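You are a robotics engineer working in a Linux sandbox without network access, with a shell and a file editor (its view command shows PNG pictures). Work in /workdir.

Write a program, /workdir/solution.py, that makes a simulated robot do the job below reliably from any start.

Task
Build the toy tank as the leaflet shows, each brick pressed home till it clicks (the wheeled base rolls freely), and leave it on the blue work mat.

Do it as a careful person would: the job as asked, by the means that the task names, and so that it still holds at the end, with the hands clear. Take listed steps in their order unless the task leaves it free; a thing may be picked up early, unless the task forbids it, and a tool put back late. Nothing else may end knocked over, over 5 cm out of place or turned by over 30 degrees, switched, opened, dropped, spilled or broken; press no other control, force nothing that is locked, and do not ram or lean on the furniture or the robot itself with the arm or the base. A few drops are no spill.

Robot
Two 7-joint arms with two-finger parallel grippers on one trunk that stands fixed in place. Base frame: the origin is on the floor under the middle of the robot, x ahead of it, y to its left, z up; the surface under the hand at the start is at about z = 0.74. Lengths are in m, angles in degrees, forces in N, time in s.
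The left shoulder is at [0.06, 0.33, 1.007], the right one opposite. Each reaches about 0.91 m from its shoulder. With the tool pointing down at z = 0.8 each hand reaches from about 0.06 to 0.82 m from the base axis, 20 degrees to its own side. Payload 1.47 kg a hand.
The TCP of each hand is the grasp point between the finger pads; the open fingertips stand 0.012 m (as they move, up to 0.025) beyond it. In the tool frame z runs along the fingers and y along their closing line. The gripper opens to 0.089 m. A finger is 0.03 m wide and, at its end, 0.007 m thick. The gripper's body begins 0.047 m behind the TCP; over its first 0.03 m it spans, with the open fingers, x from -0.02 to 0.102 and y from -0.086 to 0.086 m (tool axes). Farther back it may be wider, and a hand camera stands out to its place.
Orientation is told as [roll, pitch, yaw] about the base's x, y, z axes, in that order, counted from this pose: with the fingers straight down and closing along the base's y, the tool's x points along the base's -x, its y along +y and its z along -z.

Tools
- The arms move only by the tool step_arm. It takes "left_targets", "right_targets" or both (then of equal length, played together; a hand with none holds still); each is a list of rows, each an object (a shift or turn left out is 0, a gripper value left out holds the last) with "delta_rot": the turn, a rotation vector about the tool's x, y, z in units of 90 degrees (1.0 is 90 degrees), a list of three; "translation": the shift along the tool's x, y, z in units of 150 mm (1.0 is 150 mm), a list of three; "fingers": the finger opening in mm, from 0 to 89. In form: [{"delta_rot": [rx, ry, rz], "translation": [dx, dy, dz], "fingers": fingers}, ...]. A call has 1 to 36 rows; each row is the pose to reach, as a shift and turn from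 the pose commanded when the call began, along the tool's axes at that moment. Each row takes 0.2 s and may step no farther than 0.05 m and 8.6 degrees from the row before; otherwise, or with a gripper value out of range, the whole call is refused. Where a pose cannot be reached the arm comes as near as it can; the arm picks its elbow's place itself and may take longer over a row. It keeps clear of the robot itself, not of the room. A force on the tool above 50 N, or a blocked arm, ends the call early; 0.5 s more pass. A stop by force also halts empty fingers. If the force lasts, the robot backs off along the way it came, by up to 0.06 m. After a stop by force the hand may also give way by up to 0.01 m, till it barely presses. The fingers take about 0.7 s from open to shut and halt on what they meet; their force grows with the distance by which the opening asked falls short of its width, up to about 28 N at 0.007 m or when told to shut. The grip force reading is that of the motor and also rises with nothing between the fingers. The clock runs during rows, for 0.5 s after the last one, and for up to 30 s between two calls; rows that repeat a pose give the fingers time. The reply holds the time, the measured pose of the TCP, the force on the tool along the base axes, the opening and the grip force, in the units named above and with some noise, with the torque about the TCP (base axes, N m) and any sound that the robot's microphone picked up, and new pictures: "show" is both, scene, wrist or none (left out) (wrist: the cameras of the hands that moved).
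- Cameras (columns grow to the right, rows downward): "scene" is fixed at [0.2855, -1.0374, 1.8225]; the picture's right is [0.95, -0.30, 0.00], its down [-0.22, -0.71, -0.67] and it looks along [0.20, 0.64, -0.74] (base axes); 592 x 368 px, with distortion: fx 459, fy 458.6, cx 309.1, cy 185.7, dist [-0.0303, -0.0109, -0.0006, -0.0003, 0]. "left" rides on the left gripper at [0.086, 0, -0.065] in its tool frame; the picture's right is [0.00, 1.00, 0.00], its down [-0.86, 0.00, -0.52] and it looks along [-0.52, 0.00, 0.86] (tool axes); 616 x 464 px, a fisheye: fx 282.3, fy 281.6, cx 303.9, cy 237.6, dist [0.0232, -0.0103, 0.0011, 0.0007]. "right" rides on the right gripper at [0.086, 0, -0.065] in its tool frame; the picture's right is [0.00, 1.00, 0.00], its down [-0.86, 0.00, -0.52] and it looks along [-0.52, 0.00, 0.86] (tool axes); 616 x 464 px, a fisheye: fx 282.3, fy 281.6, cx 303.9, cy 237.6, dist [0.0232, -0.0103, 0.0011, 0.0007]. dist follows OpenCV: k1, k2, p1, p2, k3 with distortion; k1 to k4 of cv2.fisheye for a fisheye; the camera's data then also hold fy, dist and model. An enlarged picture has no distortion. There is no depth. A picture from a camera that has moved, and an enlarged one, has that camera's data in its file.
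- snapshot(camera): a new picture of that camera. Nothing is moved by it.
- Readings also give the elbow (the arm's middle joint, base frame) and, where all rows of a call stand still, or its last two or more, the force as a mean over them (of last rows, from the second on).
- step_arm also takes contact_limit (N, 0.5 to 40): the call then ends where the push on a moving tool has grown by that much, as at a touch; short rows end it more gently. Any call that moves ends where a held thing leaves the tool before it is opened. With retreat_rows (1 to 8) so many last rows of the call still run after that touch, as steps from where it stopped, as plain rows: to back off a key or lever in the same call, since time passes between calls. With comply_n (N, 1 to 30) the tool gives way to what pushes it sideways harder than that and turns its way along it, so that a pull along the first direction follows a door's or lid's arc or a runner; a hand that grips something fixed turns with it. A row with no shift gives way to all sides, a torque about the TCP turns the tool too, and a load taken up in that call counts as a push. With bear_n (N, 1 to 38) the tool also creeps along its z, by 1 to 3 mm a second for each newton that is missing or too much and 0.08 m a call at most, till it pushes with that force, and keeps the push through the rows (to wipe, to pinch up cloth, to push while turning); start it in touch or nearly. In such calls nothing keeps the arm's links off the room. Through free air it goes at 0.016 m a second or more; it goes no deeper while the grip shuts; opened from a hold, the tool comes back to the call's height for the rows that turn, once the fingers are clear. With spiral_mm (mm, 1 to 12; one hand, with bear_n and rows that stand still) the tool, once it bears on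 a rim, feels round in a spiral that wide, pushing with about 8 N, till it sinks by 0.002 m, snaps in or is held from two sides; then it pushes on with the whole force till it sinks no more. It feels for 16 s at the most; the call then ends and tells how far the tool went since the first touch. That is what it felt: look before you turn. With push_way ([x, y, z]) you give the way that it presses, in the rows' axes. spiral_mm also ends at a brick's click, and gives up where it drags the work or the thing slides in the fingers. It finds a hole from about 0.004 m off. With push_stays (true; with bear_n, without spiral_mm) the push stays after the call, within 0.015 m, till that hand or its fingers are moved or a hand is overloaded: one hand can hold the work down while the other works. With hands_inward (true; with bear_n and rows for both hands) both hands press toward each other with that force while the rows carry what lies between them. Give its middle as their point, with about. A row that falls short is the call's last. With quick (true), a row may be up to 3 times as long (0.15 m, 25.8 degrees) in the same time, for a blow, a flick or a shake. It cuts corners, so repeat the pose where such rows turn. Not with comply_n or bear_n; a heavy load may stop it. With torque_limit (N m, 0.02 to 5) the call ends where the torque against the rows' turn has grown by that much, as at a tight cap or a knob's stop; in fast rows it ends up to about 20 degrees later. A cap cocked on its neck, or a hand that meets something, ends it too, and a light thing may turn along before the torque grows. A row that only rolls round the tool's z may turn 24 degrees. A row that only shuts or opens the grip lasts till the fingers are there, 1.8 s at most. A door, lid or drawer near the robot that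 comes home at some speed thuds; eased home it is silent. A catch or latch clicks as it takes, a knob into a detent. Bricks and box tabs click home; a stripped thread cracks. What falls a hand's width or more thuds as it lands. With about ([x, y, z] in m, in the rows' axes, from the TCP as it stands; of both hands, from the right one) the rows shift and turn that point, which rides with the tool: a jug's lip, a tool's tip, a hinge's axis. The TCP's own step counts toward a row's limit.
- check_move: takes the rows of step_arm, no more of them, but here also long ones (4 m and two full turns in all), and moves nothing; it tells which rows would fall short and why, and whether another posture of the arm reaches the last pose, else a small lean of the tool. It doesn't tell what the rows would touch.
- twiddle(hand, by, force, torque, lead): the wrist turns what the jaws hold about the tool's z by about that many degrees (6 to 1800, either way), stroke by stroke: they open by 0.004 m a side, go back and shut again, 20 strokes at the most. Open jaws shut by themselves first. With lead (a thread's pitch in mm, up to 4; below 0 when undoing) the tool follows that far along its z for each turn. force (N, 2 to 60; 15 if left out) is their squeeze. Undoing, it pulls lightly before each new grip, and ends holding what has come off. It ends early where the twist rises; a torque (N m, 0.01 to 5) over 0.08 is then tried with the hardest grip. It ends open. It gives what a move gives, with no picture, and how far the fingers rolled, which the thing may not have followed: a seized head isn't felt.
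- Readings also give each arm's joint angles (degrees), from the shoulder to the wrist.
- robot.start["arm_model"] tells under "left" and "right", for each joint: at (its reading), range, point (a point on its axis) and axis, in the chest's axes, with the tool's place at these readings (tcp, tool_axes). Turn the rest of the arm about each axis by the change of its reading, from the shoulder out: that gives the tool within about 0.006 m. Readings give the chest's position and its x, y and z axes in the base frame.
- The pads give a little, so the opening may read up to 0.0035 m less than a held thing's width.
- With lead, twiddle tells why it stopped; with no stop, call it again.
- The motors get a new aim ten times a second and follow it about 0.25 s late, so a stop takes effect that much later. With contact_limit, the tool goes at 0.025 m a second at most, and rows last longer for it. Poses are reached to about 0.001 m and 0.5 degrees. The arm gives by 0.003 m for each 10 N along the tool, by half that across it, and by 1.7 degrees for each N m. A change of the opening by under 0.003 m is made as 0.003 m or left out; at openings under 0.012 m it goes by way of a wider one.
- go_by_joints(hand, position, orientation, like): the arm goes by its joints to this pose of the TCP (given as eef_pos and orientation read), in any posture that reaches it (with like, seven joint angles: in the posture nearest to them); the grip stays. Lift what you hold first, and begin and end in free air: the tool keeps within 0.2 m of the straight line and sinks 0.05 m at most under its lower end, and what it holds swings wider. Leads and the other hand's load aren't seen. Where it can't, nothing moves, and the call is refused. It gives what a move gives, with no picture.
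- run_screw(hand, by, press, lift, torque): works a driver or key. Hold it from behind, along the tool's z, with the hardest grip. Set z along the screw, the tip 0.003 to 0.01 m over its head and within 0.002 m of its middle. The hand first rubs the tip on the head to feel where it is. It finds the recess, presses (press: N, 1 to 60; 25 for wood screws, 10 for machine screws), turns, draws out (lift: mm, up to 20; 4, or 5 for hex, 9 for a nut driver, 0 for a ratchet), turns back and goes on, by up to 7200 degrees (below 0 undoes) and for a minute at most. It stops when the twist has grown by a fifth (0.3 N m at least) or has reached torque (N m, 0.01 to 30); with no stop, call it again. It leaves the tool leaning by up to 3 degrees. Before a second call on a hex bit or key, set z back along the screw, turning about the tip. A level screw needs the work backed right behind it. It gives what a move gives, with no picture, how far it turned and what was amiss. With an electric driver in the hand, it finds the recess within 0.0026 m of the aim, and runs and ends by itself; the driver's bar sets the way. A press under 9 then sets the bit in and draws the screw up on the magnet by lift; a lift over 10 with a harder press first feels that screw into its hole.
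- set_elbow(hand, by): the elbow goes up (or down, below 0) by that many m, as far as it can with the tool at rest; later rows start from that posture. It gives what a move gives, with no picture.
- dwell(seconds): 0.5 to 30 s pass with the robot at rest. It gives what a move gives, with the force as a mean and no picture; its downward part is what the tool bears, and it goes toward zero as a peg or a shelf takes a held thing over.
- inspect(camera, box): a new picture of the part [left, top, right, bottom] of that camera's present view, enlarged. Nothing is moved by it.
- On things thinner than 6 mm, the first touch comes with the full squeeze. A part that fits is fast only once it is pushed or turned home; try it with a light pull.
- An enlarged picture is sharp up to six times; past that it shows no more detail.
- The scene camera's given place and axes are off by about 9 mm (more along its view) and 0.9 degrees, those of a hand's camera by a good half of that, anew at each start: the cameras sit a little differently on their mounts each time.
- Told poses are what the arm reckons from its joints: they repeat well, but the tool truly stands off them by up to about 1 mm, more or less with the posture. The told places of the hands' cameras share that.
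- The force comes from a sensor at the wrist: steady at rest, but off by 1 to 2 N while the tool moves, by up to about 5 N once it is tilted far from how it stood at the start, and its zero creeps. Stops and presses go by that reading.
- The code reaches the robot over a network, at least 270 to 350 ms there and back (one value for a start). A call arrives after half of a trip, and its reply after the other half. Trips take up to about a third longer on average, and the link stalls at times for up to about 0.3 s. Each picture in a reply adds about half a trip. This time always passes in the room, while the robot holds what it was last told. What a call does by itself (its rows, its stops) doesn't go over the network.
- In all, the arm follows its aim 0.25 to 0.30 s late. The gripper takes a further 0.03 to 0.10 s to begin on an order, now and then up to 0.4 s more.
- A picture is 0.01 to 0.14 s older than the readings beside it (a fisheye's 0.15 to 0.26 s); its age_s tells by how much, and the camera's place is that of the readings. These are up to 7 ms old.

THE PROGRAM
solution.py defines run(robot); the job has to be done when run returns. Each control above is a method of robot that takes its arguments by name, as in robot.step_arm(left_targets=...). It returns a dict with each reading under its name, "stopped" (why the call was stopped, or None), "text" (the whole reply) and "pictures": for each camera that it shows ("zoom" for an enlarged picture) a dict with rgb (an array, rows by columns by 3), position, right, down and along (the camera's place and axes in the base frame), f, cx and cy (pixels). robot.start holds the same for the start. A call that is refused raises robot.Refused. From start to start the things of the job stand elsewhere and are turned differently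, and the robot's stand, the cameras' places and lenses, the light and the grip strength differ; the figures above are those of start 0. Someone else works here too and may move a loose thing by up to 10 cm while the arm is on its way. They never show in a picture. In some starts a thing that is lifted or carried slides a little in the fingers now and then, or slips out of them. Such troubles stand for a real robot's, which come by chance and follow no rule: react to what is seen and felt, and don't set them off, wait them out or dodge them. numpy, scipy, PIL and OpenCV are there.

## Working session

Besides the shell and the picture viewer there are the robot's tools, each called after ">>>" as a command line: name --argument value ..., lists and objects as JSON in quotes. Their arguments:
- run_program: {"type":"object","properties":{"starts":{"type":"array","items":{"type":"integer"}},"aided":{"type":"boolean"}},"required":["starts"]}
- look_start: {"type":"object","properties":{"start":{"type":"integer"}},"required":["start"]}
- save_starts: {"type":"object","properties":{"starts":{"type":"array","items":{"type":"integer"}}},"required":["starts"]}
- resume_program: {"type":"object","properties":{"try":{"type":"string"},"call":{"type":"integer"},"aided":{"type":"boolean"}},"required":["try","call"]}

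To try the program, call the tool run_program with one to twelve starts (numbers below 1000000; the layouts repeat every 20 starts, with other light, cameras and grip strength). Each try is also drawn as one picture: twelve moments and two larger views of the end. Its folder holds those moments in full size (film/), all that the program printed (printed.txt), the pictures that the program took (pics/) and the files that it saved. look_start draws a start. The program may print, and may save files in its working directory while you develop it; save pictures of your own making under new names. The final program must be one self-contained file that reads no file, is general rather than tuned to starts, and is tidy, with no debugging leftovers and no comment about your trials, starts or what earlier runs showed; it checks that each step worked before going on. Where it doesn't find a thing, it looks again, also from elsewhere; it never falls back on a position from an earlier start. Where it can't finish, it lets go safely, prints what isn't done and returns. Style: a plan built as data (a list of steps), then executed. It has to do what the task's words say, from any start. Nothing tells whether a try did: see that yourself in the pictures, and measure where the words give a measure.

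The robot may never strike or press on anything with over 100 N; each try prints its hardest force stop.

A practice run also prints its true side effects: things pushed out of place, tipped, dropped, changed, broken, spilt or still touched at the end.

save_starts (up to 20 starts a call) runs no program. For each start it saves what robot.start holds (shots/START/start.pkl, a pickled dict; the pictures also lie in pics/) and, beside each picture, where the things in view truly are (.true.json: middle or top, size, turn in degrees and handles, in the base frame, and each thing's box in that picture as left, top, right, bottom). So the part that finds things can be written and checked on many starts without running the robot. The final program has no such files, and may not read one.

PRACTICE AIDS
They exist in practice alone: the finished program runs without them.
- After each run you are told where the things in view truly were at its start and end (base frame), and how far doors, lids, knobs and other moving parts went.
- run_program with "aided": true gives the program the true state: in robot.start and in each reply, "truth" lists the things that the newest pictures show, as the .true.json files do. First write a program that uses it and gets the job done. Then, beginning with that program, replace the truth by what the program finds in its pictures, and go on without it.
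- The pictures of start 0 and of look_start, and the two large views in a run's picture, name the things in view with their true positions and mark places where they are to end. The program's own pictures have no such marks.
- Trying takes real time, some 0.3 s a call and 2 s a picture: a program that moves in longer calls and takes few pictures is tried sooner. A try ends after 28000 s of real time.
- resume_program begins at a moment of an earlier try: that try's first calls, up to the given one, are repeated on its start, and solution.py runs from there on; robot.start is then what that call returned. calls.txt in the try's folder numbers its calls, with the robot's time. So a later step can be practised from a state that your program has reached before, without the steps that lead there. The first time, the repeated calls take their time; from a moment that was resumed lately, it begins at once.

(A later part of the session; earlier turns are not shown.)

```bash
cd /workdir && cat src/80_build.py
```

```text
# --------------------------------------------------------------------------------------- building

SIGHT_HEIGHT = 31.0
ON_WHEELS = (9, 9, 0.25, 0.02, 0.02, 3)
PUSHES, LIGHT_PUSHES = (4, 12, 20, 26, 32, 38), (4, 9)     # the light ones where the tank would tip over an axle
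SHARES, FLUSH = (0, 0.5, -0.5), 1.6
DODGES = (0, 0), (0, 0), (0.6, 0), (-0.6, 0), (0, 0.5), (0, -0.5), (1.1, 0), (-1.1, 0)
TRIES = 8


class Builder(Finder):
    """Sets the base on the mat and presses the parts onto it."""

    def __init__(self, robot):
        super().__init__(robot)
        self.tank = None
        self.done = []              # the steps whose parts are pressed on
        self.placed = None          # the step whose part is on its studs, but not yet known to be flush
        self.unheard = 0            # how many clicks did not come, however the parts were pressed

    def all_home(self):
        """Whether each part on the tank has clicked home, and again after each pop."""
        return self.link.home >= len(self.done) + bool(self.placed)

    def take_stock(self):
        self.survey()
        self.look_at_strange()

    def choose_site(self):
        """A place on the mat where the tank's wheels roll across the right arm's reach."""
        table, arm = self.table, self.right
        parts = [cKDTree(thing.outline()[:, :2]) for thing in table.things if thing.kind is not BASE]
        body = grid(np.linspace(-72, 72, 10), np.linspace(-48, 48, 7)).reshape(-1, 3)
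        best = None
        for x, y, _ in grid(np.arange(-60, 31, 10), np.arange(-60, 61, 10)).reshape(-1, 3) + table.mat[:3, 3]:
            for side in (-90, 90):
                pose = frame((x, y, table.height + MAT_THICKNESS), arm.azimuth((x, y)) + side)
                points = apply(pose, body)
                hands = [pose @ frame((along, 0, 55), yaw) for along in (-56, 56) for yaw in (0, -side + 180, 180)]
                margin = table.inside_mat(points).min()
                if margin > 8 and all(clearance(hand, WIDEST, table.leaflet) > 12 for hand in hands):
                    gaps = np.array([part.query(points[:, :2])[0].min() for part in parts])
                    crowding = 100 * (gaps < 15).sum() + 20 * (gaps < 60).sum()
                    cost = crowding + 0.5 * abs(arm.distance((x, y)) - EASY_REACH) - min(margin, 18)
                    if best is None or cost < best[0]:
                        best = cost, pose
        if best is None:
            raise Trouble('there is no room on the mat')
        table.site = Thing(tank_after(PLAN), best[1])
        dbg_log('site', table.site.xy - table.mat[:2, 3], yaw_of(best[1]), self.right.distance(table.site.xy), best[0])  # DBG

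    def in_the_way(self):
        """The loose parts that lie on the site, or that the tank would shut in."""
        table = self.table
        outline = table.site.outline()
        site = cKDTree(outline[:, :2])
        found = []
        for thing in table.parts():
            gap = site.query(thing.outline()[:, :2])[0].min()
            if thing.kind is not BASE and (gap < 15 or gap < 110 and not any(
                    best_grasp(arm, thing, any_grips(thing.kind), outline) for arm in (self.right, self.left))):
                found.append(thing)
        return found

    def grips_for(self, step):
        """The step's grips with which the right hand reaches the part's place on the tank."""
        slot = (self.tank or self.table.site).pose @ step.slot
        grips = [Grip(step.kind, step.across, step.offset, step.tips, turn) for turn in (0, 180)]
        grips = [grip for grip in grips if abs(self.right.posture(slot @ grip.hand())[1] - 180) < 140
                 and clearance(slot @ grip.hand(), grip.width + 10, self.table.leaflet) > 0]
        if not grips:
            raise Trouble(f'the hand does not reach the place of the {step.kind.name}')
        return grips

    def clear_site(self):
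        for _ in range(8):
            for thing in self.in_the_way()[:1]:
                self.shift(thing, self.grips_for(next(step for step in PLAN if step.kind is thing.kind)))

    def set_base(self):
        """Makes room on the mat, and sets the wheeled base there."""
        table, arm = self.table, self.right
        self.choose_site()
        self.clear_site()
        self.fetch(any_grips(BASE))
        poses = [table.site.pose, table.site.pose @ frame(yaw=180)]
        pose = min(poses, key=lambda pose: abs(arm.posture(pose @ inv(arm.load.pose))[1] - arm.posture(arm.aim)[1]))
        self.tank = Thing(tank_after([]), self.put_down(arm, pose).pose @ inv(pose) @ table.site.pose)
        table.things.append(self.tank)
        table.stock[0] = self.tank.kind

    def view_of(self, step):
        """A picture of the tank, with the step's place on it in the middle."""
        middle = 0.6 * step.slot[:3, 3] + (0, 0, 0.4 * DECK_HEIGHT + 10)
        return self.right.closeup(apply(self.tank.pose, middle), 80)

    def sight(self, step):
        """Finds the tank, and the part in the hand, in one picture."""
        load, hand = self.right.load, self.right.pose
        view = self.view_of(step)
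        self.find_load(view)
        self.find_tank(view, [(hand @ load.pose, load.shape)])
        dbg_draw(view, [(hand @ load.pose, load.shape), (self.tank.pose, self.tank.shape)], 'sight')  # DBG

    def find_load(self, view):
        """Finds the part in the fingers: where it was before or, if it has slid, higher or lower and leaning."""
        load, hand = self.right.load, view.hand
        blockers = [(self.tank.pose, self.tank.shape)]
        twist = 0.02 if load.kind.peg else 3 if load.kind.round else 0.5

        def fit(pitch, sideways, slides, prior):
            shifts = np.array(list(product(np.arange(-sideways, sideways + 0.1, 0.75), [0], slides)))
            leaning = hand @ about(load.pose, (0, 0, 0, 0, pitch, 0))
            start = inv(hand) @ view.search([leaning], load.shape, shifts @ hand[:3, :3].T, blockers)
            x, share = adjust([(view, load.shape, blockers, lambda x: (view.camera, hand @ about(start, x)))], prior)
            return share, about(start, x)

        unmoved = fit(0, 4.5, [0], (3, 1, 0.25, 0.3, 1.5, twist))
        sideways, prior = (0, 0.3) if load.kind.round else (3, 2)
        slid = max((fit(pitch, sideways, range(-11, 7), (prior, 1, 3, 0.3, 3, twist)) for pitch in range(-9, 10, 3)),
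                   key=lambda result: result[0])
        for share, pose in (unmoved, slid): dbg_log('  load', pose[:3, 3] - load.pose[:3, 3], params(pose @ inv(load.pose))[3:], share)  # DBG
        lead = -0.08 if abs(unmoved[1][0, 3] - load.pose[0, 3]) > 1.8 else 0.2 if load.kind.peg else 0.08
        share, pose = slid if slid[0] > unmoved[0] + lead else unmoved
        if share < FAIR_FIT:
            raise Trouble(f'the {load.kind.name} sits askew in the fingers')
        load.pose = pose

    def find_tank(self, view, blockers=()):
        """Finds the tank, which may have rolled some way."""
        tank = self.tank
        blockers = [*blockers, *self.table.neighbours(tank.xy, tank)]
        shifts = grid(np.arange(-40, 40.1, 1), np.arange(-5, 5.1, 1)).reshape(-1, 3) @ tank.pose[:3, :3].T
        poses = [tank.pose @ frame(yaw=turn) for turn in (0, -1.5, 1.5, -3, 3)]
        pose = view.search(poses, tank.shape, shifts, blockers)
        level = self.table.stands_level(tank)
        pose, share = view.refine(pose, tank.shape, ON_WHEELS if level else ON_RIM, blockers)
        dbg_log('  tank', params(inv(tank.pose) @ pose), share)  # DBG
        if share < 0.5:
            self.table.lose(tank)
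            raise Trouble('the tank is not where it was', tank.xy)
        tank.pose = frame((*pose[:2, 3], self.table.ground(pose[:2, 3])), yaw_of(pose)) if level else pose

    def hand_at(self, step, shift):
        """The hand's pose that holds the part at this shift from its place on the tank."""
        return self.tank.pose @ step.slot @ frame(shift) @ inv(self.right.load.pose)

    def miss(self, step):
        """Where the held part is, from its place on the tank."""
        return params(inv(self.tank.pose @ step.slot) @ self.right.pose @ self.right.load.pose)

    def line_up(self, step, dodge):
        """Lowers the part to just over its studs, and tells whether the way was free."""
        arm, top = self.right, max(step.rests)
        lead = 0.25 * step.ledge, 0.35 * arm.inward() @ self.tank.pose[:3, 1]
        aim = (inv(self.tank.pose) @ arm.aim)[:2, :2] @ dodge + lead
        aside = np.add(aim, np.multiply(step.side, 1.5))
        for height in (22, 14, top + 3):
            if not arm.grope(self.hand_at(step, (*aside, height))):
                dbg_log('  early touch', self.miss(step))  # DBG
                return False
            dbg_log('    lower', self.miss(step), arm.force)  # DBG
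        arm.grope(self.hand_at(step, (*aim, top + 2)))
        dbg_log('    lined', self.miss(step), arm.force)  # DBG
        return True

    def seat(self, step):
        """Presses the held part onto its studs, and tells whether it went onto them."""
        arm = self.right
        across = self.tank.pose[:3, 1] * np.sign(arm.inward() @ self.tank.pose[:3, 1])
        presses = (TOUCH_FORCE, None), (TOUCH_FORCE, 2.4 * across), (0.7 * step.force, None), (step.force, None)
        heights = []
        for force, sway in presses:
            arm.bear(force, sway)
            heights.append(self.miss(step)[2])
            dbg_log('    bear', force, self.miss(step), arm.force @ self.tank.pose[:3, :3], int(self.all_home()))  # DBG
            if self.all_home() or heights[-1] < -3:
                break
        arm.ease()
        dbg_log('  eased', self.miss(step), arm.force @ self.tank.pose[:3, :3])  # DBG
        if self.all_home():
            return True
        if heights[0] - heights[-1] < 0.4 + 0.03 * step.force:
            if self.holds_fast(step):
                return True
            felt = min((rest - 0.1 - 0.012 * step.force - heights[-1] for rest in step.rests), key=abs)
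            arm.load.pose = raised(arm.load.pose, felt)
            return False
        self.sight(step)
        dbg_log('  seen', self.miss(step))  # DBG
        return self.miss(step)[2] < 3.2 and norm(self.miss(step)[:2]) < 1.8 or self.holds_fast(step)

    def holds_fast(self, step):
        """Tries the held part with a light pull. If the tank comes up with it, that is set down again."""
        arm, tank, down = self.right, self.tank, self.right.aim
        arm.move(raised(down, 6), step=2)
        view = self.view_of(step)
        blockers = [(arm.pose @ arm.load.pose, arm.load.shape)]
        shifts = np.array(list(product(np.arange(-4, 4.1), np.arange(-4, 4.1), range(7)))) @ tank.pose[:3, :3].T
        pose = view.search([tank.pose @ frame(pitch=pitch) for pitch in (0, -2, 2)], tank.shape, shifts, blockers)
        pose, share = view.refine(pose, tank.shape, (9, 9, 5, 2, 3, 3), blockers)
        rise = (pose @ step.slot - tank.pose @ step.slot)[2, 3]
        dbg_log('  pull', rise, params(inv(tank.pose) @ pose), share)  # DBG
        if rise < 2.7 and share > FAIR_FIT:
            return False
        arm.move(down, step=2)
        return True

    def insert(self, step):
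        """Puts the held part on its studs and lets go."""
        arm = self.right
        above = (*np.multiply(step.side, 3), SIGHT_HEIGHT)
        self.go(arm, self.hand_at(step, above))
        dbg_checkpoint(self, PLAN.index(step), 'h%02d' % PLAN.index(step))  # DBG
        for dodge in DODGES:
            self.sight(step)
            self.link.home = min(self.link.home, len(self.done))
            if self.line_up(step, dodge):
                self.placed = step
                if self.seat(step):
                    arm.load = None
                    if not step.kind.peg:
                        self.roll_back()
                    arm.grip(arm.opening + 9)
                    arm.move(raised(arm.aim, 32))
                    return
                self.placed = None
            arm.move(raised(arm.aim, 6), self.hand_at(step, above))
        raise Trouble(f'the {step.kind.name} did not find its studs')

    def roll_back(self):
        """Rolls the tank, by the part just put on, back to its site if it has strayed and the way is free."""
        arm, tank = self.right, self.tank
        ahead = tank.pose[:2, 0]
        way = ahead * ((self.table.site.xy - tank.xy) @ ahead)
        others = cKDTree(self.table.obstacles(tank)[:, :2])
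        gap = min(others.query(tank.outline()[:, :2] + share * way)[0].min() for share in (0.3, 0.6, 1))
        if norm(way) > 8 and gap > 4:
            dbg_log('  roll back', way)  # DBG
            arm.move(shifted(arm.aim, way), step=4)
            tank.pose = shifted(tank.pose, way)

    def look_at_placed(self, step):
        """Finds the part that was just put on the tank. Returns it as it stands, which may be above its place."""
        tank, shape = self.tank, step.kind.shape
        view = self.right.closeup((tank.pose @ step.slot)[:3, 3], 80)
        self.find_tank(view, [(tank.pose @ step.slot, shape)])
        slot, blockers = tank.pose @ step.slot, [(tank.pose, tank.shape)]
        pose = view.search([slot], shape, np.outer(np.arange(-1, 6, 0.5), (0, 0, 1)), blockers)
        pose, share = view.refine(pose, shape, (0.02, 0.02, 3, 1, 1, 0.02), blockers)
        dbg_log('  check', params(inv(slot) @ pose), share)  # DBG
        dbg_draw(view, [(pose, shape), (tank.pose, tank.shape)], 'check')  # DBG
        if share < FAIR_FIT:
            self.give_up_on(step, 'is not in its place')
        return Thing(step.kind, pose)

    def give_up_on(self, step, why):
        """Counts a part that was put on the tank as dropped there."""
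        self.placed = None
        place = self.table.dropped[step.kind] = (self.tank.pose @ step.slot)[:2, 3]
        raise Trouble(f'the {step.kind.name} {why}', place)

    def pressing(self, step, share):
        """The hand's pose with the shut fingertips on a part's studs, that share of the way toward an end.
        On a slope they lean, so as to bear on the front of its one row of studs."""
        axis, end = step.kind.half.argmax(), step.kind.half.max() - PITCH / 2
        spot = np.r_[step.press, step.kind.height + STUD_HEIGHT]
        spot[axis] = np.interp(share, (-1, 0, 1), (-end, spot[axis], end))
        top = self.tank.pose @ step.slot @ frame(spot, pitch=4 * step.kind.sloped)
        hands = [top @ frame((0, 0, finger_depth(0)), yaw_of(grip.hand())) for grip in self.grips_for(step)]
        return min(hands, key=lambda hand: abs(wrap(yaw_of(hand) - yaw_of(self.right.aim))))

    def push_home(self, step, share):
        """Presses on a part ever harder until all is home. Tells whether it felt flush with its place."""
        arm, hand = self.right, self.pressing(step, share)
        self.go(arm, raised(hand, 14), 0)
        arm.grip(0)
        arm.move(raised(hand, 6))
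        for force in LIGHT_PUSHES if step.slot[0, 3] > 50 else PUSHES:
            arm.bear(force)
            proud = arm.pose[2, 3] - hand[2, 3]
            dbg_log('    push', force, params(inv(hand) @ arm.pose), arm.force @ self.tank.pose[:3, :3], int(self.all_home()))  # DBG
            if self.all_home() and proud < FLUSH or proud < -4:
                break
        arm.ease()
        arm.move(raised(arm.aim, 8), step=2)
        arm.move(raised(hand, 30))
        return abs(proud) < FLUSH

    def put_on(self, step):
        """Fetches a part, puts it on its studs and presses it home."""
        arm, table = self.right, self.table
        if self.placed:
            self.go(arm, raised(self.pressing(step, 0), 30), 50)
        else:
            if not arm.load:
                self.bring_back()
                self.fetch(self.grips_for(step))
                self.tank = self.find(self.tank.kind)
            self.insert(step)
        felt_flush = False
        for share in (*SHARES, None):
            part = self.look_at_placed(step)
            if (part.pose - self.tank.pose @ step.slot)[2, 3] < FLUSH and (self.all_home() or felt_flush):
                break
            if share is None:
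                table.things.append(part)
                self.give_up_on(step, 'did not go home')
            felt_flush = self.push_home(step, share)
            arm.grip(50)
        self.placed = None
        self.done.append(step)
        table.stock.remove(step.kind)
        table.stock[0] = self.tank.kind = tank_after(self.done)

    def firm_up(self):
        """While a click is missing, presses again on the parts whose studs are free, the newest first."""
        for step, share in product(reversed(self.done), SHARES):
            if self.all_home():
                return
            hand = self.pressing(step, share)
            if clearance(raised(hand, 2), 0, self.tank.outline()) > 1.5:
                dbg_log('firm up', step.kind.name, share)  # DBG
                self.go(self.right, raised(hand, LOOK_HEIGHT), 0)
                self.find_tank(self.view_of(step))
                self.push_home(step, share)
        dbg_log('UNHEARD', len(self.done) - self.link.home)  # DBG
        self.unheard += max(len(self.done) - self.link.home, 0)
        self.link.home = len(self.done)

    def add(self, step):
        dbg_log('STEP', PLAN.index(step), step.kind.name)  # DBG
        self.tank = self.find(self.tank.kind)
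        if step not in self.done:
            self.put_on(step)
        self.firm_up()

    def on_mat(self):
        return self.table.inside_mat(self.tank.feet()).min() > 0

    def reach_down(self, kind, pose, hold, width):
        """Takes hold of the tank, or of a part on it, which is at this pose in the tank's frame."""
        arm, tank = self.right, self.tank
        self.go(arm, raised(tank.pose @ pose @ hold, LOOK_HEIGHT), width + 9)
        self.find_tank(arm.closeup(apply(tank.pose, (0, 0, 50)), 90))
        hand = tank.pose @ pose @ hold
        arm.move(raised(hand, 30))
        if not arm.grope(hand) and arm.pose[2, 3] > hand[2, 3] + 2.5:
            raise Trouble(f'the fingers did not get down beside the {kind.name}', tank.xy)
        self.take_hold(arm, kind, hand, hold, width)

    def bring_back(self):
        """Carries the tank back to its site if it has been moved, and there is something to hold it by."""
        arm, table, site = self.right, self.table, self.table.site
        off = params(inv(self.tank.pose) @ site.pose)
        if self.on_mat() and abs(off[1]) < 30 and abs(wrap(off[5], 180)) < 20:
            return
        if abs(off[5]) > 90:
            site.pose = site.pose @ frame(yaw=180)
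        self.clear_site()
        tank = self.tank = self.find(self.tank.kind)
        holds = [(grip.hand(), grip.width) for grip in any_grips(BASE)]
        for step, turn in product(reversed(self.done), (0, 180)):
            if not step.kind.peg:
                grip = Grip(step.kind, step.across, step.offset, step.tips + 1, turn)
                holds.append((step.slot @ grip.hand(), grip.width))
        for hold, width in holds:
            hands = tank.pose @ hold, site.pose @ hold
            if (all(map(arm.reaches, hands)) and clearance(hands[0], width + 9, table.obstacles()) > 0.9
                    and clearance(hands[1], width + 9, table.obstacles(tank)) > 3):
                dbg_log('bring back', off, params(hold), width)  # DBG
                self.reach_down(tank.kind, frame(), hold, width)
                table.things.remove(tank)
                arm.move(raised(arm.aim, CARRY_HEIGHT))
                self.tank = self.put_down(arm, site.pose)
                table.things.append(self.tank)
                return

    def finish(self):
        """Makes sure that the tank stands on the mat with each part home, and takes the hand away."""
        self.tank = self.find(self.tank.kind)
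        self.firm_up()
        self.look_at(self.tank.xy)
        self.tank = self.find(self.tank.kind)
        if not self.on_mat():
            self.bring_back()
            raise Trouble('the tank was not on the mat')
        self.park(self.right)
        if not self.all_home():
            raise Trouble('a part popped loose')

    def free_hand(self, arm):
        """Lifts a hand clear, and sets down what it holds. A part that is on its studs is left there."""
        table = self.table
        arm.ease()
        if arm.load and arm.opening < 8:
            dbg_log('LOST', arm.load.kind.name, arm.pose[:3, 3], 'after', arm.link.reply['time'] - DBG['gripped'][0], arm.pose[:3, 3] - DBG['gripped'][1], 'to tank', self.tank and norm(self.tank.xy - arm.pose[:2, 3]))  # DBG
            table.dropped[arm.load.kind], arm.load = arm.pose[:2, 3], None
        if arm.load and self.placed:
            arm.load = None
            arm.grip(arm.opening + 9)
        arm.move(raised(arm.aim, np.clip(table.height + 150 - arm.aim[2, 3], 0, 55)))
        if arm.load:
            self.set_aside(arm)

    def let_go(self, arm):
        """Frees a hand. If its part cannot be carried off, that is lowered and let go where it is."""
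        for _ in range(3):
            with suppress(Trouble):
                self.free_hand(arm)
                if arm.failed_trips < 2:
                    return
        if arm.load:
            arm.touch((arm.aim[2, 3] - self.table.height, 4))
            self.table.dropped[arm.load.kind], arm.load = arm.pose[:2, 3], None
            arm.grip(arm.opening + 12)
            self.free_hand(arm)
        else:
            arm.unwind()

    def regrip(self, thing):
        """Tells whether a dropped part lies at its place. If so it is taken up again, or left where it sticks."""
        arm, kind = self.right, thing.kind
        if self.tank is None or [step.kind for step in PLAN[len(self.done):][:1]] != [kind]:
            return False
        step, self.tank = PLAN[len(self.done)], self.find(self.tank.kind)
        off = inv(self.tank.pose @ step.slot) @ thing.pose
        twist = 0 if kind.peg else wrap(yaw_of(off), kind.period)
        if norm(off[:2, 3]) > 3 or off[2, 3] > 8 or tilt_of(off) > 6 or abs(twist) > 5:
            return False
        dbg_log('regrip', params(off))  # DBG
        grip = self.grips_for(step)[0]
        self.table.things = [other for other in self.table.things if other is not thing]
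        self.reach_down(kind, step.slot @ frame(off[:3, 3], twist), grip.hand(), grip.width)
        del self.table.dropped[kind]
        self.placed = step
        if self.holds_fast(step):
            self.free_hand(arm)
        else:
            self.placed = None
            arm.move(raised(arm.aim, SIGHT_HEIGHT - 10))
        return True

    def recover(self, trouble):
        """Frees the hands after a trouble, looks at where it happened, and gathers what was dropped."""
        for arm in list(self.out):
            self.let_go(arm)
        for place in [place for place in (trouble.place, *self.table.dropped.values()) if place is not None]:
            self.look_at(place)
        for kind in list(self.table.dropped):
            if not self.regrip(self.find(kind)):
                self.standing(kind)

    def attempt(self, job):
        """Does a job, and tries again after each trouble. Returns the last trouble if it is not done."""
        trouble = None
        for _ in range(TRIES):
            try:
                if trouble:
                    self.recover(trouble)
                job()
                return None
            except Trouble as new:
                if isinstance(trouble, Missing) and isinstance(new, Missing):
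                    break
                trouble = new
            except (ValueError, IndexError, cv2.error) as error:
                dbg_log('ERROR', __import__('traceback').format_exc())  # DBG
                trouble = Trouble(f'a picture could not be made out ({error})')
            dbg_log('TROUBLE', trouble)  # DBG
        return trouble


def run(robot):
    builder = Builder(robot)
    jobs = [('find the table, the mat and the leaflet', builder.get_bearings),
            ('find the parts', builder.take_stock),
            ('set the wheeled base on the mat', builder.set_base),
            *[(f'press on a {step.kind.name} (picture {step.panel})', partial(builder.add, step)) for step in PLAN],
            ('leave the tank on the mat', builder.finish)]
    for number, (_, job) in enumerate(jobs):
        dbg_checkpoint(builder, number - 3) if number > 1 else None  # DBG
        trouble = builder.attempt(job)
        if trouble:
            for arm in list(builder.out):
                with suppress(Trouble):
                    builder.let_go(arm)
                    builder.park(arm)
            print(f'Stopped, because {trouble}. Not done:', *[what for what, _ in jobs[number:]], sep='\n  ')
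            dbg_log('GAVE UP', trouble)  # DBG
            return
    if builder.unheard:
        print(f'The tank stands on the mat with all parts flush. Clicks that were not heard: {builder.unheard}.')
    else:
        print(f'The tank stands on the mat, and all {len(PLAN)} parts clicked home.')
```

```bash
cd /workdir && cp -r src /tmp/src_055 && cat dev/sum.sh && cat dev/t_go.py
```

```text
#!/bin/bash
# sum.sh NNN: troubles of a batch
for d in /workdir/runs/$1_start*; do echo "== $(basename $d) last $(grep STEP $d/log.txt | tail -1 | cut -c1-50) $(tail -1 $d/log.txt | cut -c1-14)"
grep "TROUBLE\|GAVE\|LOST\|leant\|thud\|out of reach" $d/log.txt | grep -v "TROUBLE.*held thing" | sed 's/^\[\([0-9]*\)|[0-9]*\]/\1/; s/  */ /g; s/; the commanded.*//' | cut -c1-150 | head -${2:-8}; done
run_all = run
def run(robot):
    if 'CK' not in globals(): return run_all(robot)
    w, n = dbg_restore(robot)
    jobs = ([w.set_base] if n < 0 else []) + [partial(w.add, s) for s in PLAN[max(n, 0):]] + [w.finish]
    for job in jobs:
        t = w.attempt(job)
        if t: dbg_log('GAVE UP', t); return
```

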